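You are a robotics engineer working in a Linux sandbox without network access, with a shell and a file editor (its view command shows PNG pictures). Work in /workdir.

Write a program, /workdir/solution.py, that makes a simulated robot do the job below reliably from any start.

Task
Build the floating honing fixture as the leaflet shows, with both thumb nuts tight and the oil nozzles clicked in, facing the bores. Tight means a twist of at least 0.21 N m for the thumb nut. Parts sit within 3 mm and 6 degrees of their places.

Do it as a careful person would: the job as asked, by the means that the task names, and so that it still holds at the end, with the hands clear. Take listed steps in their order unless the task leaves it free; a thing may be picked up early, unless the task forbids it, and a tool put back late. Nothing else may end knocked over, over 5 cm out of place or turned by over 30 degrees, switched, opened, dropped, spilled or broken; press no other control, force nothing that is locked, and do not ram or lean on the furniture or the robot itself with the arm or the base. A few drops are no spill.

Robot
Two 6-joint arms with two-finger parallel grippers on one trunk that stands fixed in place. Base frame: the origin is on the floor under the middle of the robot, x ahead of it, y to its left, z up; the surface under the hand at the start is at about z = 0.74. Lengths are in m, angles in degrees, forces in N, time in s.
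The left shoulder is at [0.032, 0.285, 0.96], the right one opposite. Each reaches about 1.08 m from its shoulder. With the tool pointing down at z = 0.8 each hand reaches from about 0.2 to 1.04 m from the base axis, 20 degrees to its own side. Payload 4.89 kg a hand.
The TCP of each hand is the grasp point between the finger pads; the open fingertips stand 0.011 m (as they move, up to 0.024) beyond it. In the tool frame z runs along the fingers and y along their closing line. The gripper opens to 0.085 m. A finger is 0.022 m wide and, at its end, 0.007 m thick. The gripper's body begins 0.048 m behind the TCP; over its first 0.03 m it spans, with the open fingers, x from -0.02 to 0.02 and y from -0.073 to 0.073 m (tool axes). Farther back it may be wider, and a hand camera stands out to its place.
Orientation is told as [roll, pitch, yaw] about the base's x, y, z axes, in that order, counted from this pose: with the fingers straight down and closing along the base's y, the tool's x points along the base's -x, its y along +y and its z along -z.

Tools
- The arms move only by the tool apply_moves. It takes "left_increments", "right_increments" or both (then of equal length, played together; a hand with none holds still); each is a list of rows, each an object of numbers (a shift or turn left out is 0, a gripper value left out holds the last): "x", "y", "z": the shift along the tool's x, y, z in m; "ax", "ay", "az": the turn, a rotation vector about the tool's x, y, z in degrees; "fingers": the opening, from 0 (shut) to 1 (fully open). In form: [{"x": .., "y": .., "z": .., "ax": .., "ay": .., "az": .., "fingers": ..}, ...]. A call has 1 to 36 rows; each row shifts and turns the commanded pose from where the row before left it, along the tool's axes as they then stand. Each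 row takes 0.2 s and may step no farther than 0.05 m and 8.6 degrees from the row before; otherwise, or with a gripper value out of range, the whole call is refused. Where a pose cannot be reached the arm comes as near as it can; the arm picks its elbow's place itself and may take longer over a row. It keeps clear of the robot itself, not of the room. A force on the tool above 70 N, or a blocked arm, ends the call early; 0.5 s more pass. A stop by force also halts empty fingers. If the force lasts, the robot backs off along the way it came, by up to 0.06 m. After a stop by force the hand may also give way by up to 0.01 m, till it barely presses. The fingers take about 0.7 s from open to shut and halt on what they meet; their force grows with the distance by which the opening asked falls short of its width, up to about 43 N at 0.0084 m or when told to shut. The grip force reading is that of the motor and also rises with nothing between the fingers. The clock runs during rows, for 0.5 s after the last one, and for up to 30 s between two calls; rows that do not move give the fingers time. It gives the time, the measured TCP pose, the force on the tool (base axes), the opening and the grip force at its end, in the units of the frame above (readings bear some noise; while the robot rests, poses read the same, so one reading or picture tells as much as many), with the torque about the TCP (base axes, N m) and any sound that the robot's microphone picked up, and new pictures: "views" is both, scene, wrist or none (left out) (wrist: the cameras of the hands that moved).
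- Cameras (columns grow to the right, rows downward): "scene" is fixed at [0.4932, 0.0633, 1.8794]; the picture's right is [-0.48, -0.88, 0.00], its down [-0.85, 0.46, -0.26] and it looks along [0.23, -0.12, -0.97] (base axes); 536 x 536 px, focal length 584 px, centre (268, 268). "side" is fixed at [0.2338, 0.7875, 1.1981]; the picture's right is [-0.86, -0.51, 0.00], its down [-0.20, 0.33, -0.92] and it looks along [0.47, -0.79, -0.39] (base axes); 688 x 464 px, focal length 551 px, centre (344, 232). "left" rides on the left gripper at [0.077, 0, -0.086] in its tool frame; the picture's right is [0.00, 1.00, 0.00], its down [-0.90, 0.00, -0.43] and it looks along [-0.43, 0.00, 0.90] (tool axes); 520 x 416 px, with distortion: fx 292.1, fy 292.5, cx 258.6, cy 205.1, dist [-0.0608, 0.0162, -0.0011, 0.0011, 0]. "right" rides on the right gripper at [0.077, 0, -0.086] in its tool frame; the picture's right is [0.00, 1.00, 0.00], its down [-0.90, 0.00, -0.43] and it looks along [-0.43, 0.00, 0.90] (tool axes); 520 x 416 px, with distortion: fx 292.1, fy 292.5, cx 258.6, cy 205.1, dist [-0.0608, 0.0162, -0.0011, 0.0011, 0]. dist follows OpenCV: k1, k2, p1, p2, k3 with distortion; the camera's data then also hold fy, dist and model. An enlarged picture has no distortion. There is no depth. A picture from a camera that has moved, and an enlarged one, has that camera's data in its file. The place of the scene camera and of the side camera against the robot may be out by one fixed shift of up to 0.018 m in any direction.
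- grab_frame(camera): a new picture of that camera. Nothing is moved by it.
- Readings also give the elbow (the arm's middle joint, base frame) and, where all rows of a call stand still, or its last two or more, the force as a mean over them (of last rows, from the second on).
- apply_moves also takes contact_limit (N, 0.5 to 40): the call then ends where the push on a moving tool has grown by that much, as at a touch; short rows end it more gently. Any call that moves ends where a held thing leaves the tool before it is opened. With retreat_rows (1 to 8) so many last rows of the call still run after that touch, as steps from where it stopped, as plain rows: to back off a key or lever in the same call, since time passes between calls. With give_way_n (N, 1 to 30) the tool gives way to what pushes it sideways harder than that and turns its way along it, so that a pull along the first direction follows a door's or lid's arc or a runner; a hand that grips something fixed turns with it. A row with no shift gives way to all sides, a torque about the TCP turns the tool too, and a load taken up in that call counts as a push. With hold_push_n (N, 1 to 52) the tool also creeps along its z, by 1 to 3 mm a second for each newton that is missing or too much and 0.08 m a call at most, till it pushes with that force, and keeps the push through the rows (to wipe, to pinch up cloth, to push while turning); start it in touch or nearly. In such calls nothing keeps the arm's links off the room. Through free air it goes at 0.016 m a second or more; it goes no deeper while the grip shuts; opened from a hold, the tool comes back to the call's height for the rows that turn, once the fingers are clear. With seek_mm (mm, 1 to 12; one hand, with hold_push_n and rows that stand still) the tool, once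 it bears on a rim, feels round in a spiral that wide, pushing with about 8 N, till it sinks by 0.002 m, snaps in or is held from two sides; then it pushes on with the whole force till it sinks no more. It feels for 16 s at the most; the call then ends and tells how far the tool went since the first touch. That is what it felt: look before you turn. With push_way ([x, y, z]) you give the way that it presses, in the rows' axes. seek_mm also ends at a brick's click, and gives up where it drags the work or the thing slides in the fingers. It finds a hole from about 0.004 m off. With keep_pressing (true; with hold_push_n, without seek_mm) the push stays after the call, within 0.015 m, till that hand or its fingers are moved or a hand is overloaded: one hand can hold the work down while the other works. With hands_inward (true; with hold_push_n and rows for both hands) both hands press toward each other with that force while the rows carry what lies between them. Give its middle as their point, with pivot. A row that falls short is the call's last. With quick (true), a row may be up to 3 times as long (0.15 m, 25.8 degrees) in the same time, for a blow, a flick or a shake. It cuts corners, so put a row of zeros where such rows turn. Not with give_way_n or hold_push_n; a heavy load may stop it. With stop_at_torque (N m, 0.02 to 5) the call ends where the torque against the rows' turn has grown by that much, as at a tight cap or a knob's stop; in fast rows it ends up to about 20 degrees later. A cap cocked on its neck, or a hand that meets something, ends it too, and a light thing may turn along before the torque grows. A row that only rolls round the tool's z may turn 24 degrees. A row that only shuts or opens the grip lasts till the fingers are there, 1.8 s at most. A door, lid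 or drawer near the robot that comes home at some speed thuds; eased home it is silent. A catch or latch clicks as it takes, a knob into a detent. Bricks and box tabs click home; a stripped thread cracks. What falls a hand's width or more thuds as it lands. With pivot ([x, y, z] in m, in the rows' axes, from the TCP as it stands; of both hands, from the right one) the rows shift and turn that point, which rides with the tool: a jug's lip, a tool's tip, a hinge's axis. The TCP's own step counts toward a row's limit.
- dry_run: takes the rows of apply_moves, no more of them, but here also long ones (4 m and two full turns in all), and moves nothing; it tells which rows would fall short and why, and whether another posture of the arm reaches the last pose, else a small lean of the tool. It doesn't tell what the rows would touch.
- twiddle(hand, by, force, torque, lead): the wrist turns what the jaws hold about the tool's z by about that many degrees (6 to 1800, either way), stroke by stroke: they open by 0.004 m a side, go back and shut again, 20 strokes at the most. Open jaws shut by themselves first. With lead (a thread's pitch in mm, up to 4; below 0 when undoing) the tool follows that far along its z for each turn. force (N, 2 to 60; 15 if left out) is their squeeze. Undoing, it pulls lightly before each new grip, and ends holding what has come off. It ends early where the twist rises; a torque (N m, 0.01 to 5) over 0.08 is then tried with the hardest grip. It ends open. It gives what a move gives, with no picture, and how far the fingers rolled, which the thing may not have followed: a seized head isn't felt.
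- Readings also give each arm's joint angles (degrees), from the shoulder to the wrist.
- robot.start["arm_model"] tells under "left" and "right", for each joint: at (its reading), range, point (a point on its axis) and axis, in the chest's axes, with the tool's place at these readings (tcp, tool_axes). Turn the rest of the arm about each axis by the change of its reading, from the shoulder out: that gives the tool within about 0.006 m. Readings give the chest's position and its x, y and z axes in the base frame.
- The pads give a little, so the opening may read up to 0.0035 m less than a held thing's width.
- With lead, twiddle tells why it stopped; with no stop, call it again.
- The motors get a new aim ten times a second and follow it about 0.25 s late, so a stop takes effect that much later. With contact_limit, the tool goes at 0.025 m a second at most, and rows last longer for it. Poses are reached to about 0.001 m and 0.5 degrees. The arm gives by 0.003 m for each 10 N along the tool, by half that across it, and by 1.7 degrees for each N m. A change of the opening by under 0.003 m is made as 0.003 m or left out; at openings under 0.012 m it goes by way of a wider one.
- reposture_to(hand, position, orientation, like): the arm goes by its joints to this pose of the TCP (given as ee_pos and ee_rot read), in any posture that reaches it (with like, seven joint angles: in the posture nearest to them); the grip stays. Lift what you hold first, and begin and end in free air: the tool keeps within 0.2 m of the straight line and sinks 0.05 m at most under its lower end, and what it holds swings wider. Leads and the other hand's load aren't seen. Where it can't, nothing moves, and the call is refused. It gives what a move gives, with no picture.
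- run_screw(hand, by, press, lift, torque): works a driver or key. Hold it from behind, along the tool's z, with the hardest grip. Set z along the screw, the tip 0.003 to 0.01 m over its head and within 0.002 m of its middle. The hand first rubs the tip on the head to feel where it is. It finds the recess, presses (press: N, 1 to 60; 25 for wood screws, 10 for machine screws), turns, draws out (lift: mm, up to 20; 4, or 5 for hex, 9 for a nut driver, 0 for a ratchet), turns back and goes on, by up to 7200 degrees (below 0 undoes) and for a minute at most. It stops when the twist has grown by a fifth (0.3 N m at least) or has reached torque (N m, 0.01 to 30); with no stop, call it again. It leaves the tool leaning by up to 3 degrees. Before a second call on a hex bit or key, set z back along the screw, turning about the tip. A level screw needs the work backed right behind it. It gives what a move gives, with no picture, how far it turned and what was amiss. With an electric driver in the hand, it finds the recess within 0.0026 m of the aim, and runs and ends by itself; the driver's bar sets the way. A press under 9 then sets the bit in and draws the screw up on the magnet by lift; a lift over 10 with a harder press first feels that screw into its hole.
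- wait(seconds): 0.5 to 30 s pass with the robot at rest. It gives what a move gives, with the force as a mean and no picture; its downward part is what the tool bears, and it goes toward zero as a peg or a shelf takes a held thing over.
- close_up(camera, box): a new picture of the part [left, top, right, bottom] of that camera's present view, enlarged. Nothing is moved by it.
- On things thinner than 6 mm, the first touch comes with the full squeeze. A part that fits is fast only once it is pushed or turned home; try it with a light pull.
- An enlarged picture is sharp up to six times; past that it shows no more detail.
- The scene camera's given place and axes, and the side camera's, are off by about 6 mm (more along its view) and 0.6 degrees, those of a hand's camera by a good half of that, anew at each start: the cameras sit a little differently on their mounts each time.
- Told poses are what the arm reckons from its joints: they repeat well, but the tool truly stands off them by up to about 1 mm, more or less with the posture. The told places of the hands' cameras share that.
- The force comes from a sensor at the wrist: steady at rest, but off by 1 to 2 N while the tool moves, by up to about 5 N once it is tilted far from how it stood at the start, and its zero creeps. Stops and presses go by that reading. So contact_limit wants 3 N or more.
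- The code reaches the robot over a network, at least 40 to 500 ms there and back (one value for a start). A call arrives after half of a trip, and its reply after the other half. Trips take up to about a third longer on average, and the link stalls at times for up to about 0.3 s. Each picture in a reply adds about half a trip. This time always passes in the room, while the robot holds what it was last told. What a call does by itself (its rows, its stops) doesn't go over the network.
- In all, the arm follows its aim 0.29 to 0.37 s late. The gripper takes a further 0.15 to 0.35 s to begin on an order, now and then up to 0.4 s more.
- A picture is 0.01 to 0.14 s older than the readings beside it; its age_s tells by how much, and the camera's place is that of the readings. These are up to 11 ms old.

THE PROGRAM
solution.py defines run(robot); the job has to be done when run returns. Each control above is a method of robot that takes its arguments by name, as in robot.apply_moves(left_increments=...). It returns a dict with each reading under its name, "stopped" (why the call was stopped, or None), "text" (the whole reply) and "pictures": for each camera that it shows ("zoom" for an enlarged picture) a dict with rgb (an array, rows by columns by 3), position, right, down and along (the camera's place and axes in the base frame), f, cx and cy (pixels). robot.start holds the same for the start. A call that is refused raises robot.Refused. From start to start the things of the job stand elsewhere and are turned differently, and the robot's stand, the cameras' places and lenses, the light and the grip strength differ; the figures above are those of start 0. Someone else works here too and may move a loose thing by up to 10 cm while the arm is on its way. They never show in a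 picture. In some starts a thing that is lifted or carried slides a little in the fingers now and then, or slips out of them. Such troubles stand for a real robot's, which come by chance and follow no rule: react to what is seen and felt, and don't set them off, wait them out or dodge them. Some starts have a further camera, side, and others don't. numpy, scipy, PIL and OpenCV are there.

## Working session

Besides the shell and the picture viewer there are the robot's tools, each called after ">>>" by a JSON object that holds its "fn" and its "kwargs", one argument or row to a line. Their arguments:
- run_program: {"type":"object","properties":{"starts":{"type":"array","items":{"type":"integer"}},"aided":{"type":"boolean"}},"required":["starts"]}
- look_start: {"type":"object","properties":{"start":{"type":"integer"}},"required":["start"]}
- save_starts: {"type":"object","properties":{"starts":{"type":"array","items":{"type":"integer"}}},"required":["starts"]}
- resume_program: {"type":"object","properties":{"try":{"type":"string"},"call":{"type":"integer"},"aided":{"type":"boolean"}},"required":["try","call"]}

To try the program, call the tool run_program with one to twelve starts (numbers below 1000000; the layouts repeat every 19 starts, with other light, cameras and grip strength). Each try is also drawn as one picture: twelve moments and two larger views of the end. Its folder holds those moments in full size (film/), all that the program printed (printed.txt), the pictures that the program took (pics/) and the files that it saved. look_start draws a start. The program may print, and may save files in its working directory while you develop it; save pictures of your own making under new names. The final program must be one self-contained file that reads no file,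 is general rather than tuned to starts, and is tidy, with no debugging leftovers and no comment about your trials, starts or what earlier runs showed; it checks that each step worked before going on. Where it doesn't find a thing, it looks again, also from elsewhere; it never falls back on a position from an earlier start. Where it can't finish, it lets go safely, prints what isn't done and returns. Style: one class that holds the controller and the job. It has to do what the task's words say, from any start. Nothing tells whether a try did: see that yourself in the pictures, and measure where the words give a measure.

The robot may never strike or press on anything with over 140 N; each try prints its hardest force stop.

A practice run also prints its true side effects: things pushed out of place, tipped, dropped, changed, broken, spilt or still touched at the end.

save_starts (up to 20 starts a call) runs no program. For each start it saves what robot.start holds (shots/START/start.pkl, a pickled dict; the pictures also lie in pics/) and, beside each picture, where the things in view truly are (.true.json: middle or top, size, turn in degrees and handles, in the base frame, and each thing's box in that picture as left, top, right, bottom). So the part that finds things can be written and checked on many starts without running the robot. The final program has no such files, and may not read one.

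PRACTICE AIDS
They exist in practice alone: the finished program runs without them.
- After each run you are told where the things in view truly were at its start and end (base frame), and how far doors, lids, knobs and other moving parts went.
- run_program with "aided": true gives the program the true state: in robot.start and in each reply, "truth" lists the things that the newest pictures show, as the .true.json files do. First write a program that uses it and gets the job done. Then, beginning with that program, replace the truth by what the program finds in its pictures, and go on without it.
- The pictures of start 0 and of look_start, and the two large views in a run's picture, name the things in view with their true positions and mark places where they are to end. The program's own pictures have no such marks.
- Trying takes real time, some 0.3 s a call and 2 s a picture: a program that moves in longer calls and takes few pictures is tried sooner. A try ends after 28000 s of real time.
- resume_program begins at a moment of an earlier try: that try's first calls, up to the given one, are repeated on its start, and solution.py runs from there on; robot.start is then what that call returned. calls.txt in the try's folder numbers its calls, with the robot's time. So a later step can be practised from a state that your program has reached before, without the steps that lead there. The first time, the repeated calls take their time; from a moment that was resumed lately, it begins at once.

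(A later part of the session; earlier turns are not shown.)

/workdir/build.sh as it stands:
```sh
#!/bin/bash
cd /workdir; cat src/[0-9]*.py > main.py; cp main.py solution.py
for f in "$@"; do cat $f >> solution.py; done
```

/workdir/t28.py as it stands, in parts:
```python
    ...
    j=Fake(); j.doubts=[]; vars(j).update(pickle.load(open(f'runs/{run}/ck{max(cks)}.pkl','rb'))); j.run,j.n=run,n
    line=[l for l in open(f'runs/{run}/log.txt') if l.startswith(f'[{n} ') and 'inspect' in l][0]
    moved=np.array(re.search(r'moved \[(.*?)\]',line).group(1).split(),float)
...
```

```bash
cd /workdir; grep -H "NEST" runs/032_start*/log.txt | sed 's#runs/032_start##; s#/log.txt##' | cut -c1-130; grep -H "twiddle" runs/032_start*/log.txt | grep -c "torque" ; for d in runs/032_start*; do echo $d $(grep twiddle $d/log.txt | grep -o -i "stopped[^|]*" | sort | uniq -c | cut -c1-150); done | head -3; grep twiddle runs/032_start224/log.txt | cut -c1-420
```

```text
216:[291 512s] NEST left 37.0 0.5560804186920905 [0.85, 0.85, 0.85, 0.85, 0.36] sup=0.55 col=0.64 sig=0.95 mer=0.41
216:[294 515s] NEST left -37.0 0.44247046022542236 [0.86, 0.86, 0.86, 0.86, 0.37] sup=0.55 col=0.61 sig=0.95 mer=0.40
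216:[341 591s] NEST left 37.0 0.5683811013420836 [0.6, 0.6, 0.32, 0.32, 0.3] sup=0.70 col=0.32 sig=0.31 mer=0.36
216:[346 596s] NEST left -37.0 0.36428918484193673 [0.56, 0.56, 0.36, 0.34, 0.34] sup=0.70 col=0.32 sig=0.32 mer=0.37
217:[169 315s] NEST left 37.0 -0.013685556482187167 [0.89, 0.89, 0.89, 0.38, 0.37] sup=0.90 col=0.99 sig=0.95 mer=0.89
218:[317 645s] NEST left 37.0 0.12213742010442274 [0.63, 0.63, 0.38, 0.37, 0.32] sup=0.74 col=0.47 sig=0.30 mer=0.47
218:[323 661s] NEST right -37.0 0.08866148956053621 [0.78, 0.78, 0.78, 0.35, 0.35] sup=0.76 col=0.53 sig=0.29 mer=0.51
219:[341 632s] NEST left 37.0 0.05241951674042866 [0.82, 0.82, 0.81, 0.33, 0.33] sup=0.52 col=0.73 sig=0.95 mer=0.42
219:[346 647s] NEST right -37.0 1.0060336092493571 [0.81, 0.81, 0.81, 0.81, 0.34] sup=0.51 col=0.69 sig=0.95 mer=0.40
219:[512 1294s] NEST left 37.0 -0.19562577715510088 [0.64, 0.63, 0.63, 0.33, 0.32] sup=0.75 col=0.42 sig=0.30 mer=0.44
219:[518 1310s] NEST right -37.0 0.8194729912406729 [0.76, 0.76, 0.34, 0.32, 0.32] sup=0.76 col=0.53 sig=0.27 mer=0.51
220:[192 362s] NEST left 37.0 0.28180932072154974 [0.88, 0.88, 0.88, 0.88, 0.36] sup=0.89 col=0.99 sig=0.95 mer=0.88
221:[353 677s] NEST left 37.0 0.7530139913841367 [0.86, 0.86, 0.86, 0.85, 0.4] sup=0.59 col=0.67 sig=0.95 mer=0.45
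221:[356 681s] NEST left -37.0 0.5405300581711572 [0.85, 0.84, 0.84, 0.35, 0.35] sup=0.55 col=0.61 sig=0.95 mer=0.40
222:[273 538s] NEST right -37.0 0.4729761273922577 [0.79, 0.79, 0.79, 0.79, 0.33] sup=0.51 col=0.84 sig=0.95 mer=0.45
222:[276 542s] NEST right 37.0 0.7847998143009818 [0.8, 0.8, 0.8, 0.8, 0.31] sup=0.53 col=0.85 sig=0.95 mer=0.47
222:[298 592s] NEST right -37.0 0.6450023532254363 [0.81, 0.81, 0.81, 0.81, 0.32] sup=0.52 col=0.87 sig=0.95 mer=0.47
222:[302 596s] NEST right 37.0 0.8111091091329854 [0.8, 0.8, 0.8, 0.8, 0.33] sup=0.53 col=0.82 sig=0.95 mer=0.47
224:[320 618s] NEST left 37.0 0.5050396296861663 [0.91, 0.91, 0.91, 0.91, 0.38] sup=0.92 col=0.99 sig=0.95 mer=0.91
224:[325 632s] NEST right -37.0 0.8299914040536578 [0.85, 0.84, 0.84, 0.84, 0.36] sup=0.85 col=0.99 sig=0.95 mer=0.85
96
runs/032_start214 4 stopped: the twist at the wrist rose to the torque asked for
runs/032_start215 4 stopped: the twist at the wrist rose to the torque asked for
runs/032_start216 4 stopped: the twist at the wrist rose to the torque asked for
[446 922s]   ~ twiddle {'hand': 'left', 'by': 900, 'torque': 0.3, 'lead': 1.25} [0.8098, 0.0918, 0.8516] F [-0.8, 0.2, 0.4] T [-0.05, -0.1, 0.0] op 0.0473 fingers rolled: 900.0 | strokes: 6
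[447 989s]   ~ twiddle {'hand': 'left', 'by': 900, 'torque': 0.3, 'lead': 1.25} [0.8096, 0.0925, 0.8485] F [-1.2, -0.4, -0.2] T [0.02, -0.18, 0.02] op 0.0473 fingers rolled: 900.0 | strokes: 6
[448 1030s]   ~ twiddle {'hand': 'left', 'by': 900, 'torque': 0.3, 'lead': 1.25} [0.8096, 0.0918, 0.848] F [-0.7, -0.1, 0.4] T [0.0, -0.1, 0.02] op 0.0473 fingers rolled: 351.0 | strokes: 4 | stopped: the twist at the wrist rose to the torque asked for
[449 1043s]   ~ twiddle {'hand': 'left', 'by': 900, 'torque': 0.3, 'lead': 1.25} [0.8097, 0.0917, 0.8479] F [-1.2, 0.0, 0.3] T [0.01, -0.16, 0.0] op 0.0476 fingers rolled: 0.0 | strokes: 2 | stopped: the twist at the wrist rose to the torque asked for
[469 1147s]   ~ twiddle {'hand': 'right', 'by': 900, 'torque': 0.3, 'lead': 1.25} [0.8093, -0.092, 0.8485] F [0.2, 0.5, -0.5] T [-0.05, 0.03, -0.01] op 0.0473 fingers rolled: 900.0 | strokes: 6
[470 1216s]   ~ twiddle {'hand': 'right', 'by': 900, 'torque': 0.3, 'lead': 1.25} [0.8101, -0.0908, 0.8457] F [0.0, 0.0, -0.7] T [0.03, 0.01, -0.01] op 0.0473 fingers rolled: 900.0 | strokes: 6
[471 1253s]   ~ twiddle {'hand': 'right', 'by': 900, 'torque': 0.3, 'lead': 1.25} [0.8098, -0.0913, 0.8447] F [0.6, 0.0, -0.4] T [0.01, 0.07, -0.03] op 0.0476 fingers rolled: 259.0 | strokes: 4 | stopped: the twist at the wrist rose to the torque asked for
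[472 1267s]   ~ twiddle {'hand': 'right', 'by': 900, 'torque': 0.3, 'lead': 1.25} [0.8098, -0.0914, 0.8446] F [0.4, -0.3, -0.1] T [0.05, 0.04, -0.03] op 0.0476 fingers rolled: 0.0 | strokes: 2 | stopped: the twist at the wrist rose to the torque asked for
```

View /workdir/runs/032_start224/film.png

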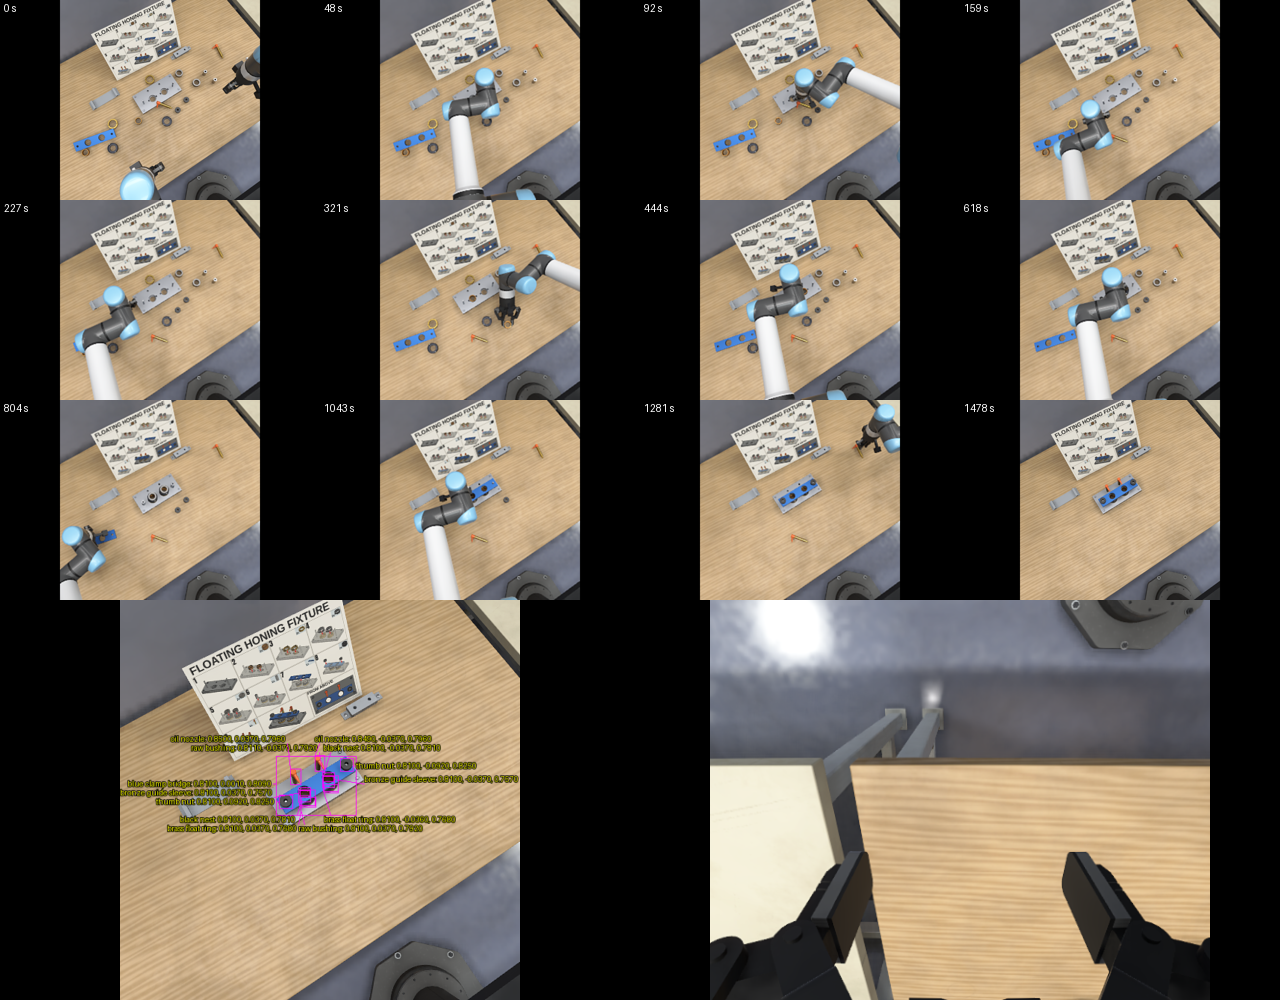

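```bash
cd /workdir; grep -H -i -E "above|overload|70 N" runs/032_start*/log.txt | sed 's#runs/032_start##; s#/log.txt##' | cut -c1-420 | head -12; sed -n 1,60p src/2_shapes.py
```

```text
216:[454 1157s]   ~ apply_moves {'hold_push_n': 35, 'push_way': [-0.001431073309594426, -0.004421555729159858, 0.9999892008787481]} [0.8592, 0.1361, 0.8658] F [-1.8, 0.4, 3.4] T [-0.02, 0.08, 0.01] op 0.0 heard: snap | stops so far: 1, the hardest at 70 N | stopped in row 4 (left hand): the force on the tool passed its limit at 70 N (the readings are from after the stop); the commanded pose is now the measured one
216:[512 1271s]   ~ apply_moves {'hold_push_n': 15, 'push_way': [0.0045434712406548835, -0.003936770726300913, 0.9999819291893915]} [0.8602, 0.0617, 0.8701] F [-1.0, 0.0, 15.3] T [0.0, 0.08, 0.01] op 0.0 stops so far: 1, the hardest at 70 N
216:[513 1273s]   ~ apply_moves {'hold_push_n': 25, 'push_way': [0.0045434712406548835, -0.003936770726300913, 0.9999819291893915]} [0.8601, 0.0622, 0.8666] F [-1.3, 0.3, 19.7] T [-0.08, 0.09, 0.02] op 0.0 heard: snap | stops so far: 1, the hardest at 70 N
219:[563 1391s]   ~ apply_moves {'hold_push_n': 35, 'push_way': [-0.0016191496355747227, 0.00201914838312792, 0.9999966506915231]} [0.8627, 0.0348, 0.8662] F [-1.9, -0.1, 0.9] T [0.1, -0.01, 0.02] op 0.0 heard: snap | stops so far: 1, the hardest at 70 N | stopped in row 4 (left hand): the force on the tool passed its limit at 70 N (the readings are from after the stop); the commanded pose is now the measured one
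219:[611 1494s]   ~ apply_moves {'contact_limit': 30} [0.8605, -0.0368, 0.8437] F [-1.3, -0.6, 16.4] T [-0.14, 0.24, -0.02] op 0.0158 heard: snap | stops so far: 1, the hardest at 70 N
222:[428 1204s]   ~ apply_moves {'hold_push_n': 35, 'push_way': [-0.010800080340310414, 0.0007150292282598969, 0.9999414217832183]} [0.8643, -0.1356, 0.866] F [-0.7, 0.0, 2.5] T [-0.03, 0.09, 0.0] op 0.0 heard: snap | stops so far: 1, the hardest at 70 N | stopped in row 4 (right hand): the force on the tool passed its limit at 70 N (the readings are from after the stop); the commanded pose is now the measured one
222:[473 1292s]   ~ apply_moves {'hold_push_n': 15, 'push_way': [0.3563315644935035, -0.0037862955260218535, 0.9343519037877536]} [0.8537, -0.0633, 0.8714] F [-1.1, -0.5, 14.5] T [0.15, 0.01, 0.1] op 0.0 stops so far: 1, the hardest at 70 N
222:[474 1294s]   ~ apply_moves {'hold_push_n': 25, 'push_way': [0.3563315644935035, -0.0037862955260218535, 0.9343519037877536]} [0.8537, -0.0634, 0.867] F [-2.0, -0.7, 20.0] T [0.23, 0.0, 0.11] op 0.0 heard: snap | stops so far: 1, the hardest at 70 N
223:[419 1149s]   ~ apply_moves {'hold_push_n': 35, 'push_way': [-0.008639863189660759, 0.002593487335758592, 0.9999593124660164]} [0.8626, 0.0353, 0.867] F [-0.7, 1.2, 3.5] T [-0.1, 0.15, 0.02] op 0.0 heard: snap | stops so far: 1, the hardest at 70 N | stopped in row 4 (left hand): the force on the tool passed its limit at 70 N (the readings are from after the stop); the commanded pose is now the measured one
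223:[463 1237s]   ~ apply_moves {'hold_push_n': 15, 'push_way': [0.17982833037886622, 0.0019834573279190865, 0.9836960086785882]} [0.8583, -0.0391, 0.872] F [-0.3, 0.8, 15.7] T [-0.01, 0.13, 0.01] op 0.0 stops so far: 1, the hardest at 70 N
223:[464 1239s]   ~ apply_moves {'hold_push_n': 25, 'push_way': [0.17982833037886622, 0.0019834573279190865, 0.9836960086785882]} [0.8592, -0.0385, 0.8715] F [-0.7, 1.0, 24.4] T [-0.01, 0.12, 0.02] op 0.0 stops so far: 1, the hardest at 70 N
223:[465 1241s]   ~ apply_moves {'hold_push_n': 35, 'push_way': [0.17982833037886622, 0.0019834573279190865, 0.9836960086785882]} [0.8586, -0.0392, 0.8677] F [-3.1, 1.6, 34.1] T [0.08, 0.22, 0.01] op 0.0 heard: snap | stops so far: 1, the hardest at 70 N

# ---------------------------------------------------------------------------------------------
# What the things look like
#
# edges: rows of (point, tangent, normal of one face, normal of the other face)
# rods: (start, end, radius at start, radius at end), seen by their two outlines
# skin: rows of (point, normal, colour)
# ---------------------------------------------------------------------------------------------

OTHER, WOOD, GREY, BLUE, ORANGE, BRASS = 0, 1, 2, 4, 8, 16


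def rows_of(*columns):
    return np.hstack(np.broadcast_arrays(*[np.atleast_2d(column) for column in columns])).astype(float)


def tinted(points, normals, colour):
    return np.column_stack([rows_of(points, normals), np.full(len(points), colour)])


def circles(profile, centre=(0, 0, 0), gap=3.0):
    """Edges at the inner corners of a (radius, height) profile that runs up the outside first."""
    faces = unit(np.diff(profile, axis=0))
    edges = []
    for (radius, height), before, after in zip(profile[1:-1], faces, faces[1:]):
        out = spokes(max(20, int(6.3 * radius / gap)))
        edges.append(rows_of(radius * out + height * Z + centre, np.cross(Z, out),
                             before[1] * out - before[0] * Z, after[1] * out - after[0] * Z))
    return np.vstack(edges)


def line(start, end, normal, other_normal, gap=3.0):
    way = np.subtract(end, start)
    count = max(3, int(norm(way) / gap))
    return rows_of(start + (np.arange(count)[:, None] + 0.5) / count * way, unit(way), normal, other_normal)


def rectangle(x0, x1, y0, y1, height, gap=3.0):
    corners = np.array([(x0, y0, height), (x1, y0, height), (x1, y1, height), (x0, y1, height)], float)
    return np.vstack([line(a, b, Z, unit(np.cross(b - a, Z)), gap)
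                      for a, b in zip(corners, np.roll(corners, -1, 0))])


def countersink(x, y, height, radius, chamfer):
    profile = [(radius + 5, height), (radius + chamfer, height), (radius, height - chamfer), (radius, height - 5)]
    return circles(profile, (x, y, 0), 2.0)


def surround(edges, gap):
    """Skin that asks for bare table just outside a rectangle."""
    return tinted((edges[:, :3] + gap * edges[:, 9:])[::3], Z, WOOD)


def shape_of(edges, skin, solids, rods=(), middle=None, **more):
    cloud = shell(solids, 2.0)
    middle = (cloud.min(0) + cloud.max(0)) / 2 if middle is None else middle
    return Record(edges=np.vstack(edges), skin=np.vstack(skin), solids=solids, rods=rods, cloud=cloud,
                  middle=middle, extent=norm(cloud - middle).max(), **more)
```

```bash
cd /workdir; sed -n 1,440p src/4_planning.py
```

```text
# ---------------------------------------------------------------------------------------------
# What the arms and hands can do
# ---------------------------------------------------------------------------------------------

HANDS = ("left", "right")
FULL_OPENING = 85.3
DOWN = spin(Y, 180)
UPPER_ARM, FOREARM, WRIST_OFFSET, WRIST_LINK, HAND_LENGTH = 425.0, 392.0, 134.0, 100.0, 242.0
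LONGEST_STRETCH, WIDEST_ROLL = 812.0, 169.0
BELLY = np.vstack([-46 * Z, 24 * spokes(6) - 40 * Z, 42 * spokes(10) - 22 * Z])
MAP_CORNER, MAP_SIZE = np.array([200, -900]), (1800, 1200)


def tip_reach(width):
    """How far the fingertips stand beyond the TCP; they swing on links."""
    return np.sqrt(57.5 ** 2 - (width / 2 - 5.7) ** 2) - 33


def hand_solids(width, opening):
    """The fingers, as they sweep from an opening to a width, and the rest of the hand."""
    tip, inner, outer = tip_reach(width), width / 2, opening / 2
    sides = [np.eye(4), spin(Z, 180)]
    fingers = [box((-11, inner, tip - 8), (11, outer + 7.5, tip), side) for side in sides]
    fingers += [box((-11, inner, tip - 46), (11, outer + 14.5, tip_reach(opening) - 7), side) for side in sides]
    body = [box((-20, inner, -60), (20, outer + 35, tip - 42), side) for side in sides]
    body += [box((-20, -75, -105), (20, 75, -48)), tube(0, 42, -HAND_LENGTH - 50, -100),
             box((-52, -20, -124), (-28, 20, -85)), box((30, -22, -125), (106, 22, -86))]
    return fingers, body


@lru_cache(maxsize=None)
def hand_clouds(width, opening):
    fingers, body = hand_solids(width, opening)
    return shell(fingers, 4.0), shell(body, 14.0)


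def posture(shoulder, tool):
    """How the arm stands for a tool pose: its swivel, its stretch, the last joint's roll, its joints."""
    wrist = tool[:3, 3] - HAND_LENGTH * tool[:3, 2]
    offset = np.sign(shoulder[1]) * WRIST_OFFSET
    radius = max(norm((wrist - shoulder)[:2]), WRIST_OFFSET)
    swivel = heading(wrist - shoulder) + np.degrees(np.arcsin(offset / radius))
    normal = spin(Z, swivel)[:3, 1]
    link = unit(np.cross(tool[:3, 2], normal))
    knuckle = wrist - WRIST_LINK * link
    reach = knuckle + offset * normal - shoulder
    stretch = norm(reach)
    ahead = (UPPER_ARM ** 2 - FOREARM ** 2 + stretch ** 2) / (2 * stretch)
    aloft = np.sqrt(max(UPPER_ARM ** 2 - ahead ** 2, 0))
    elbow = shoulder + (ahead * reach + aloft * np.cross(reach, normal)) / stretch
    roll = np.degrees(np.arctan2(link @ tool[:3, 1], -link @ tool[:3, 0]))
    return Record(swivel=swivel, stretch=stretch, roll=roll, joints=np.array([elbow, shoulder + reach, knuckle, wrist]))


def arm_cloud(arm):
    """The undersides of the forearm and the wrist."""
    elbow, cuff, knuckle, wrist = arm.joints
    spans = [(elbow, cuff, 16), (cuff, knuckle, 6), (knuckle + 0.5 * (knuckle - wrist), wrist, 7)]
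    return (np.vstack([np.linspace(*span) for span in spans])[:, None] + BELLY).reshape(-1, 3)


def strain(shoulder, tool):
    """A cost for the posture of the arm; infinite where the arm cannot or should not stand so."""
    arm = posture(shoulder, tool)
    if not 300 < arm.stretch < LONGEST_STRETCH or abs(arm.roll) > WIDEST_ROLL or arm.joints[1:, 0].min() < 270:
        return np.inf
    return (max(arm.stretch - 720, 0) / 60) ** 2 + (max(arm.stretch - 798, 0) / 5) ** 2 + (arm.roll / 125) ** 6


def within_reach(shoulder, tool):
    """The tool pose, drawn in toward the shoulder as far as the arm needs."""
    for _ in range(30):
        arm = posture(shoulder, tool)
        excess = arm.stretch - LONGEST_STRETCH - 1
        if excess < 0:
            break
        tool = shifted(tool, -(excess + 0.5) * spin(Z, arm.swivel)[:3, 0])
    return tool


def arc(shoulder, start, goal):
    """Poses from start to goal that turn the way which keeps the last joint within its range."""
    leans = [swing(-Z, pose[:3, 2]) for pose in (start, goal)]
    yaws = [heading((frame(turn=-lean) @ pose)[:3, 1]) - 90 for lean, pose in zip(leans, (start, goal))]
    first, last = posture(shoulder, start), posture(shoulder, goal)
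    turn = last.swivel - first.swivel - last.roll + first.roll
    turn += wrapped(yaws[1] - yaws[0] - turn)
    count = 2 + int(max(norm(goal[:3, 3] - start[:3, 3]) / 30, (abs(turn) + norm(leans[1] - leans[0])) / 7.5))
    return [frame(at, lean) @ spin(Z, yaw) @ DOWN for at, lean, yaw in zip(
        np.linspace(start[:3, 3], goal[:3, 3], count), np.linspace(*leans, count),
        np.linspace(yaws[0], yaws[0] + turn, count))]


def map_cells(points):
    return points[..., :2] - MAP_CORNER


def relief(things, table):
    """Height maps, a millimetre a cell, of the things on the table, widened by three margins."""
    heights = np.full(MAP_SIZE, table, np.float32)
    for thing in things:
        cloud = cloud_of(thing)
        column, row = np.clip(np.rint(map_cells(cloud)).astype(int), 0, np.subtract(MAP_SIZE[::-1], 1)).T
        np.maximum.at(heights, (row, column), cloud[:, 2].astype(np.float32))
    tight = cv2.dilate(heights, np.ones((3, 3)))
    easy = cv2.dilate(tight, cv2.getStructuringElement(cv2.MORPH_ELLIPSE, (5, 5)))
    return Record(tight=tight, easy=easy, wide=cv2.dilate(easy, cv2.getStructuringElement(cv2.MORPH_ELLIPSE, (13, 13))))


def heights_over(heights, points):
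    return points[:, 2] - pixel_values(heights, map_cells(points), 0)


def clear_way(shoulder, way, load, heights):
    """The way, raised in gentle slopes where the load (a cloud in the tool frame) or the arm needs it."""
    for _ in range(2):
        way = [within_reach(shoulder, pose) for pose in way]
        clouds = [np.vstack([carry(pose, load), arm_cloud(posture(shoulder, pose))]) for pose in way]
        needs = [pose[2, 3] + 22 - heights_over(heights, cloud).min() for pose, cloud in zip(way, clouds)]
        steps = abs(np.arange(len(way)) - np.arange(len(way))[:, None])
        levels = np.max(needs - 16 * np.maximum(steps - 2, 0), axis=1)
        way = [shifted(pose, max(0, level - pose[2, 3]) * Z) for pose, level in zip(way, levels)]
    return [within_reach(shoulder, pose) for pose in way]


def hands_clear(between, width, other_width):
    """Whether a second hand, at a pose in the first one's frame, can come and go along its axis."""
    solids = sum(hand_solids(width, width + 20), [])
    cloud = np.vstack(hand_clouds(other_width, other_width + 20))
    return all(distance(solids, carry(between, cloud - back * Z)).min() > 5 for back in (0, 40))


def access(shoulder, tool, width, ground, lift=40):
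    """The cost of bringing the fingers down by lift to a tool pose, round a width, and their opening."""
    cost = max(strain(shoulder, tool), strain(shoulder, shifted(tool, lift * Z)))
    if cost < np.inf:
        for gap, heights, penalty in ((7, ground.easy, 0), (4.5, ground.easy, 0.7), (2.5, ground.tight, 4)):
            fingers, body = (carry(tool, cloud) for cloud in hand_clouds(width, width + 2 * gap))
            if heights_over(heights, fingers).min() > 0.3 and heights_over(ground.wide, body).min() > 4:
                room = heights_over(ground.wide, arm_cloud(posture(shoulder, tool))).min()
                return (cost + penalty + (room < 25) if room > 8 else np.inf), width + 2 * gap
    return np.inf, FULL_OPENING


# ---------------------------------------------------------------------------------------------
# Grips: tool poses in a part's frame. Grips with the same key differ only by the part's symmetry.
# ---------------------------------------------------------------------------------------------

TILTS = (0, 10, 20, 30, 40, 50, -10, -20)
SYMMETRY = {"float ring": 180, "nest": 180, "bridge": 180, "nozzle": 360}
GRIP_HEIGHTS = {"guide sleeve": (3, 13.3), "float ring": (2,), "nest": (3,), "bushing": (3, 9.8),
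                "spacer": (22, 30), "thumb nut": (7,)}


def grip_at(key, seat, azimuth, tilt, low, width, cost=0.0, slant=0, up=None):
    """The hand leans by tilt about its closing line, and by slant across it. The tips' lowest corner
    is at height low on the seat's z axis, or as far beside it as centres the pads. up is the way of
    the part that is to point upward when it is set down, if that is not as it lay."""
    tool, side = spin(Y, 180 + tilt), 1 if tilt >= 0 else -1
    corner = carry(tool, (-11 * side, 0, tip_reach(width))) - side * 11 * max(0, 1 - abs(tilt) / 45) * X
    low += (width / 2 + 10) * np.sin(np.radians(abs(slant)))
    pose = seat @ spin(Z, azimuth) @ turned_about(shifted(tool, low * Z - corner), slant * X, 7 * Z)
    cost += abs(tilt) / 15 + (tilt / 30) ** 2 + (tilt < 0) + (slant / 2.5) ** 2
    return Record(key=(*key, slant), pose=pose, width=width, up=up, cost=cost)


@lru_cache(maxsize=None)
def dragging_grips():
    """Grips anywhere along the bridge; they need not bear its weight."""
    return [grip_at((tilt, y, end), spin(Z, end) @ frame(y * Y), 90, tilt, 1.3, 48, slant=slant)
            for end, y, tilt, slant in product((0, 180), spread(96, 16), TILTS, (0, 5, -5))]


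@lru_cache(maxsize=None)
def standing_grips(kind):
    """Grips from above on a part that is the right way up."""
    if kind == "bridge":
        return [grip_at((tilt, y), spin(Z, end) @ frame(y * Y), 90, tilt, 2, 48, abs(y) / 12)
                for end, y, tilt in product((0, 180), (0, 12, -12, 24, -24, 36, -36), TILTS)]
    if kind == "nozzle":
        return [grip_at((tilt, azimuth), np.eye(4), azimuth, tilt, 69, 16, up=unit(Y + Z))
                for azimuth, tilt in product((0, 180), (0, 10, 20, -10, -20))]
    shape = SHAPES[kind]
    return [grip_at((tilt, low, azimuth % SYMMETRY.get(kind, 15)), np.eye(4), azimuth, tilt, low, 2 * shape.radius,
                    max(0, 12 - shape.height + low) / 6)
            for azimuth, tilt, low in product(range(0, 360, 15), TILTS, GRIP_HEIGHTS[kind])]


def upright(pose):
    return pose[2, 2] > 0.7


def lying_frame(pose, at, way):
    """The frame at a point of a part with x along a way of the part, y level and z upward."""
    seat, side = frame(at), unit(np.cross(pose[2, :3], way))
    seat[:3, :3] = np.column_stack([way, side, np.cross(way, side)])
    return seat


def lying_nozzle_grips(pose):
    """Grips on the stem; where there is no room for them, one on the spout."""
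    grips = []
    for end, tilt in product((0, 180), TILTS):
        for at, slant in product((22, 30, 38, 46, 54, 62), (0, 6, -6, 10, -10)):
            stem = lying_frame(pose, at * Z, Z) @ frame(-7 * Z)
            grips.append(grip_at(("stem", tilt, at, end), stem, end, tilt, 1.3, 14, abs(at - 38) / 15, slant))
        if tilt <= 30 and abs(pose[2, 0]) < 0.4:
            spout = lying_frame(pose, (20, 0, 81), unit(X - pose[2, 0] * pose[2, :3])) @ frame(-4 * Z)
            if np.dot((spout @ spin(Z, end))[:3, 0], X) * tilt >= 0 or tilt == 10:
                grips.append(grip_at(("spout", tilt, end), spout, end, tilt, 1.3, 8, 25))
    return grips


def fit_to_pass_on(key):
    """Whether a grip on a lying nozzle is square and near the middle of the stem."""
    return key[0] == "stem" and abs(key[1]) <= 20 and 30 <= key[2] <= 46 and not key[-1]


def tumbled_grips(kind, pose):
    """Grips on a round part that has fallen over. The steep ones bring it a quarter turn nearer to
    upright; the others, which cost more, only shift it."""
    shape, width = SHAPES[kind], 2 * SHAPES[kind].radius
    if pose[2, 2] < -0.7:
        seat, azimuths = overturned(kind, np.eye(4)), range(0, 360, 15)
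        grips = [grip_at((tilt, azimuth), seat, azimuth, tilt, 2, width, 20)
                 for azimuth, tilt in product(azimuths, TILTS)]
        return grips + [grip_at(("turn", tilt, azimuth), seat, azimuth, tilt, 2, width,
                                up=np.sign(tilt) * (seat @ spin(Z, azimuth))[:3, 0])
                        for azimuth, tilt in product(azimuths, (50, -40))]
    seat = lying_frame(pose, shape.middle, Z)
    grips = [grip_at((tilt, end), seat, end, tilt, -min(8, shape.radius - 2), width, 20)
             for end, tilt in product((0, 180), TILTS)]
    grips += [grip_at(("faces", tilt, end, y), seat @ frame(y * Y), end, tilt, -min(8, shape.radius - 2),
                      shape.height, 30 + abs(y)) for end, tilt, y in product((90, 270), TILTS, (0, 5, -5))]
    seats = [spin(Z, heading(pose[2, :3]))]
    if kind not in ONE_WAY_UP:
        seats.append(overturned(kind, seats[0]))
    for seat, (end, tilt) in product(seats, ((0, 50), (180, -40))):
        raised = frame(max(0, 22 * np.cos(np.radians(tilt)) + 1.5 - shape.radius) * X)
        low = max(2, shape.height / 2 - 9)
        grips.append(grip_at(("turn", tilt), seat @ raised, end, tilt, low, width, up=seat[:3, 2]))
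    return grips


def shoving_poses(shoulder, part, way):
    """Tool poses from which the shut fingertips can push a part that way."""
    cloud, centre = cloud_of(part), centre_of(part)
    ahead = cloud[abs((cloud - centre) @ np.cross(Z, way)) < 14]
    lean = np.cross(unit((centre - shoulder) * (1, 1, 0)), Z)
    for tilt, yaw in product((0, 15, 30, 45), range(0, 360, 90)):
        tool = frame(centre, tilt * lean) @ spin(Z, heading(way) + yaw) @ DOWN
        tips = carry(tool, hand_clouds(0, 0)[0])
        for lift in (1.5, (cloud[:, 2].max() - cloud[:, 2].min()) * 0.7):
            low = tips + (cloud[:, 2].min() + lift - tips[:, 2].min()) * Z
            front = low[low[:, 2] < cloud[:, 2].max() + 3] @ way
            yield shifted(tool, low[0] - tips[0] + ((ahead @ way).min() - 7 - front.max()) * way), tilt / 15 + lift / 4


def grips_of(kind, pose):
    """The grips that can lift a part as it lies."""
    if kind == "bridge":
        return standing_grips(kind) + [grip for grip in dragging_grips() if grip.key[-1] and abs(grip.key[1]) <= 32]
    if upright(pose):
        return standing_grips(kind)
    return lying_nozzle_grips(pose) if kind == "nozzle" else tumbled_grips(kind, pose)


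def grip_options(shoulder, grips, pose, ground, lift=40, extra_cost=lambda tool: 0.0):
    """For each key of the grips, the cheapest one that the arm can make on a part at this pose."""
    options = {}
    for grip in grips:
        tool = pose @ grip.pose
        cost = grip.cost + extra_cost(tool)
        if tool[2, 2] < -0.55 and (grip.key not in options or cost < options[grip.key].cost):
            effort, opening = access(shoulder, tool, grip.width, ground, lift)
            if cost + effort < (options[grip.key].cost if grip.key in options else np.inf):
                options[grip.key] = Record(cost=cost + effort, tool=tool, opening=opening, grip=grip)
    return options


# ---------------------------------------------------------------------------------------------
# What is on the table. A thing is a Record of kind, pose and whether it is loose.
# ---------------------------------------------------------------------------------------------

PART_COUNTS = {"bridge": 1, "nozzle": 2, "float ring": 2, "guide sleeve": 2, "nest": 2, "bushing": 2,
               "thumb nut": 2, "spacer": 2}


def solids_of(things):
    return [solid for thing in things for solid in placed(SHAPES[thing.kind].solids, thing.pose)]


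def cloud_of(thing):
    return carry(thing.pose, SHAPES[thing.kind].cloud)


def centre_of(thing):
    return carry(thing.pose, SHAPES[thing.kind].middle)


def near(things, point, reach):
    return [thing for thing in things if norm(centre_of(thing) - point) < reach + SHAPES[thing.kind].extent]


def gap_between(thing, other):
    return distance(solids_of([thing]), cloud_of(other)[::9]).min()


def without(things, *dropped):
    return [thing for thing in things if not any(thing is other for other in dropped)]


def lies_on(upper, lower):
    """Whether the lower thing could not be lifted without the upper one."""
    solids, cloud = solids_of([lower]), cloud_of(upper)[::3]
    cloud = cloud[distance(solids, cloud) > 1.5]
    return sum((distance(solids, cloud - drop * Z) < -0.5).sum() for drop in (6, 12, 24, 48, 64, 80)) > 12


def floor_at(plate, point):
    """The height of the flat top under a point: the plate's or the table's."""
    x, y, _ = carry(inverse(plate.pose), point)
    return plate.pose[2, 3] - (0 if -45 < x < 70 and abs(y) < 125 else PLATE_HEIGHT)


def lies_flat(kind, pose, height):
    cloud = SHAPES[kind].cloud
    return abs(carry(pose, cloud) - carry(levelled(kind, pose, height), cloud)).max() < 3.5


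def coincide(part, other):
    """Whether two finds are the same, whatever their heights."""
    cloud = cloud_of(other)[::5] + (centre_of(part) - centre_of(other))[2] * Z
    return part.kind == other.kind and distance(solids_of([part]), cloud).max() < 7


def lacking(things, kind):
    return PART_COUNTS[kind] - sum(thing.kind == kind for thing in things)


def work_area(table, step):
    return grid(range(420, 1200, step), range(-700, 701, step), (table,))


def find_surroundings(view, plate):
    """The bridge's rest, the nozzles' holder and the leaflet, as far as the view shows them."""
    table, yaw = plate.pose[2, 3] - PLATE_HEIGHT, heading(plate.pose[:3, 0])
    area = work_area(table, 6)
    boards = search(SHAPES["leaflet"], [spin(Z, yaw + turn) for turn in spread(15, 3)], area[area[:, 0] > 850],
                    view, 7.0, [10, 10, 1, 0.5, 3, 4])
    things = [Record(kind="leaflet", pose=board.pose @ frame(-4 * X), loose=False)
              for board in boards[:1] if board.merit > 0.4]
    for kind, radius in (("rest", 20), ("holder", 12)):
        area = work_area(table, 4)
        area = area[heights_over(relief([plate] + things, table).wide, area) > -1]
        fits = search(SHAPES[kind], [spin(Z, yaw)], spots_of(view, GREY, area, 0, radius, 0.6), view, 5.0,
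                      [8, 8, 1, 0.3, 0.3, 4], 3)
        things += [Record(kind=kind, pose=found.pose, loose=False) for found in fits[:1] if found.merit > 0.35]
    return things


def raised_to(shape, pose, view, floor):
    """The pose, slid up the line of sight as far as it is sunk into the floor."""
    ray = carry(pose, shape.middle) - view.pose[:3, 3]
    return shifted(pose, ray * max(0, floor - carry(pose, shape.cloud)[:, 2].min()) / ray[2])


def bench_area(view, table):
    """Points, 2 mm apart, on as much of the bench top as the view shows."""
    area = work_area(table, 2)
    wood = has_colour(view, area, WOOD).reshape(len(np.unique(area[:, 0])), -1).astype(np.uint8)
    wood = cv2.morphologyEx(wood, cv2.MORPH_OPEN, np.ones((5, 5)))
    inside, outlines = np.zeros_like(wood), cv2.findContours(wood, cv2.RETR_EXTERNAL, cv2.CHAIN_APPROX_SIMPLE)[0]
    for outline in sorted(outlines, key=cv2.contourArea)[-1:]:
        cv2.fillConvexPoly(inside, cv2.convexHull(outline), 1)
    return area[cv2.erode(inside, np.ones((25, 25))).ravel() > 0]


def doubt_of(part, doubts):
    """What speaks against a find: earlier ones on the same spot that a closer look did not bear out."""
    return 0.12 * sum(old.kind == part.kind and norm(centre_of(old) - centre_of(part)) < 15 for old in doubts)


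def open_area(view, fixed, table):
    """Points on the bench, and on the flat tops of the fixed things, where a part can be."""
    area, heights = bench_area(view, table), relief(fixed, table).tight
    area[:, 2] -= heights_over(cv2.morphologyEx(heights, cv2.MORPH_OPEN, np.ones((17, 17))), area)
    for board in (thing for thing in fixed if thing.kind == "leaflet"):
        behind, beside = carry(inverse(board.pose), area)[:, :2].T
        area = area[(behind < -10) | (abs(beside) > 220)]
    return area, heights


def weigh(kind, found, view, plate, heights):
    """The part that a fit stands for, and how much speaks against it: grey over the grey fixed
    things, a fall that need not have happened, or little of it in sight."""
    shape, table = SHAPES[kind], plate.pose[2, 3] - PLATE_HEIGHT
    lying = not upright(found.pose)
    floor = floor_at(plate, carry(found.pose, shape.middle)) if kind == "nozzle" and lying else table
    part = Record(kind=kind, pose=raised_to(shape, found.pose, view, floor), loose=True, measured=False, moves=0)
    aloft = np.mean(pixel_values(heights, map_cells(carry(found.pose, shape.cloud)), 0) > table + 1) > 0.25
    return part, 0.12 * (aloft and shape.colour == GREY) + 0.06 * (lying and kind != "nozzle") + (found.sight < 0.3)


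def find_loose_parts(view, known, table, doubts=(), remembered=()):
    """The parts in a view that the known things, the plate first, do not account for: those that
    are still where they are remembered, then the others, the plainest first."""
    things, hand = list(known), view.blockers
    fixed = [thing for thing in known if not thing.loose]
    area, heights = open_area(view, fixed, table)
    view.blockers = hand + solids_of(fixed)
    claim(view, [(SHAPES[thing.kind], thing.pose) for thing in fixed], 1.5)
    for part in without(known, *fixed):
        shape = unmarked(SHAPES[part.kind])
        blank(view, carry(fit(shape, part.pose, [view], [4, 4, 4, 2, 2, 2], 3.0).pose, shape.cloud), shape)
    for part in remembered:
        shape = unmarked(SHAPES[part.kind])
        found = fit(shape, part.pose, [view], [2, 2, 0.5, 0.5, 0.5, 0.5])
        if found.sight > 0.12 and found.merit - doubt_of(part, doubts) > 0.6:
            things.append(part)
            blank(view, carry(found.pose, shape.cloud), shape)
    for (manner, least), kind in product((("standing", 0.62), ("lying", 0.52), ("leaning", 0.47)), PART_COUNTS):
        if not lacking(things, kind) or not len(area):
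            continue
        shape, finds = unmarked(SHAPES[kind]), []
        view.blockers = hand + solids_of(thing for thing in things if thing.kind in ("bridge", "leaflet"))
        for found in find_parts(kind, view, area, manner):
            part, doubt = weigh(kind, found, view, known[0], heights)
            finds.append((doubt + doubt_of(part, doubts), found, part))
        for doubt, found, part in sorted(finds, key=lambda each: each[0] - each[1].merit):
            shared = np.mean(distance(solids_of(near(things, centre_of(part), 120)), cloud_of(part)) < 1)
            if lacking(things, kind) and shared < 0.3 and judge(shape, found.pose, [view])["merit"] - doubt > least:
                things.append(part)
                blank(view, cloud_of(part), shape)
    return things[len(known):]


# ---------------------------------------------------------------------------------------------
```

```bash
cd /workdir; sed -n 462,542p src/4_planning.py
```

```text
def twins(kind, pose):
    """The poses in which a part looks as it does in this one."""
    return [pose @ spin(Z, turn) for turn in range(0, 360, SYMMETRY.get(kind, 15))]


def overturned(kind, pose):
    return pose @ frame(SHAPES[kind].height * Z, 180 * X)


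def levelled(kind, pose, height, up=None):
    """The part as it would lie on a flat top at that height: with the least turn, or that way up."""
    shape, now = SHAPES[kind], pose[2, :3]
    if up is None:
        ups = [side[2, :3] for side in NOZZLE_SIDES] if kind == "nozzle" else [Z, -Z, unit(now * (1, 1, 0))]
        up = max(ups, key=now.dot)
    pose = turned_about(pose, swing(pose[:3, :3] @ up, Z), carry(pose, shape.middle))
    return shifted(pose, (height - carry(pose, shape.cloud)[:, 2].min()) * Z)


def turned_to_match(kind, pose, view):
    """The pose, turned about the part's axis as its tabs, marks or spout show."""
    shape = SHAPES[kind]
    if kind == "nozzle":
        return turn_to_spout(pose, view)
    if kind in ("float ring", "nest") and abs(pose[2, 2]) > 0.7:
        return fit(shape, turn_to_marks(shape, pose, view), [view], [1, 1, 0.5, 1, 1, 3], 0.6).pose
    return frame(pose[:3, 3], swing(Z, pose[:3, 2])) if upright(pose) and kind not in SYMMETRY else pose


def likeliest(shape, fits, fixed, table):
    """The best of the fits that are not sunk into the fixed things or the table."""
    sound = [Record(merit=0.0)]
    for found in fits:
        cloud = carry(found.pose, shape.cloud)
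        sunk = np.mean(distance(solids_of(fixed), cloud) < 1) > 0.7 or cloud[:, 2].min() < table - 12
        if not sunk and found.sight > 0.2:
            sound.append(found)
    return max(sound, key=lambda each: each.merit)


def side_up(kind, found, view, floor):
    """The fit of a part whose two faces differ, overturned if the view bears that out better."""
    shape, fits = SHAPES[kind], []
    for pose in (found.pose, overturned(kind, found.pose)):
        pose = turned_to_match(kind, fit(shape, pose, [view], [2, 2, 3, 3, 3, 1], 2.0).pose, view)
        fits.append(fit(shape, pose, [view], [1] * 6, 0.8))
        gap = abs(carry(fits[-1].pose, shape.cloud)[:, 2].min() - floor)
        fits[-1].odds = fits[-1].merit + 0.05 * upright(pose) - 0.015 * min(gap, 4)
    return max(fits, key=lambda each: each.odds)


def flat_fit(kind, pose, view, floor, up=None):
    """The fit of a part that lies flat on the floor, from a pose that looks alike in the view. A
    nozzle that is laid a given way up may roll, as its spout may rest on something."""
    shape = unmarked(SHAPES[kind])
    flat = levelled(kind, pose, floor, up)
    drop, ray = carry(flat, shape.middle) - carry(pose, shape.middle), carry(pose, shape.middle) - view.pose[:3, 3]
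    flat = shifted(flat, ray * drop[2] / ray[2] - drop)
    slack = [3, 3, 0.05, 0.05 if up is None else 10, 0.05, 2]
    return fit(shape, flat, [view], slack, 2.5, spin(Z, heading(flat[:3, 2])))


def settled(kind, found, view, floor, props):
    """A part's pose from its fit in a close view: plumb in a hole, or flat on the floor unless the
    view speaks against that. props are the solids that it may lean on."""
    shape = unmarked(SHAPES[kind])
    if kind == "nozzle" and found.pose[2, 2] > 0.97:
        plumb = turned_about(found.pose, swing(found.pose[:3, 2], Z), carry(found.pose, 88 * Z))
        return turn_to_spout(fit(shape, plumb, [view], [2, 2, 2, 0.05, 0.05, 2], 1.0).pose, view)
    if kind in ONE_WAY_UP:
        found = side_up(kind, found, view, floor)
    pose = turned_to_match(kind, found.pose, view)
    flat, cloud = flat_fit(kind, pose, view, floor), carry(pose, shape.cloud)
    if kind == "nozzle" and pose[2, 0] > 0:
        rolled = flat_fit(kind, pose, view, floor, unit(pose[2, :3] * (1, 1, 0)))
        flat = rolled if rolled.merit > flat.merit + 0.03 else flat
    propped = distance(props, cloud[cloud[:, 2] > floor + 5]).min(initial=9) < 4 and cloud[:, 2].min() > floor - 3
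    if lies_flat(kind, pose, floor) or flat.merit > judge(shape, pose, [view])["merit"] - (0.03 if propped else 0.12):
        return flat.pose if kind == "nozzle" else levelled(kind, turned_to_match(kind, flat.pose, view), floor)
    return raised_to(shape, pose, view, floor)
```

```bash
cd /workdir; ./build.sh; cmp main.py solution.py && echo same; grep -n -E "^(import|from) |open\(|pickle|truth|imwrite|imread|/workdir|sleep" solution.py; grep -n "print(" solution.py; grep -n -i -E "#.*(start [0-9]|trial|run [0-9]|debug|todo)" solution.py; grep -c "" solution.py; grep -n "^class " solution.py; python3 -c "import ast;ast.parse(open('solution.py').read());print('ok')"; md5sum solution.py; cp solution.py final_v1.py
```

```text
same
7:from functools import lru_cache
8:from itertools import product
9:from types import SimpleNamespace as Record
11:import cv2
12:import numpy as np
13:from scipy.spatial.transform import Rotation
2147:                print(f"Mishap: {mishap}.")
2158:        print("Not fitted: " + ", ".join(missing) if missing else "The fixture is built.")
2160:            print("The hands are not clear.")
2164
1338:class FixtureBuilder:
ok
f9d863f8bcc2fa86792576e951fca2a2  solution.py
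```

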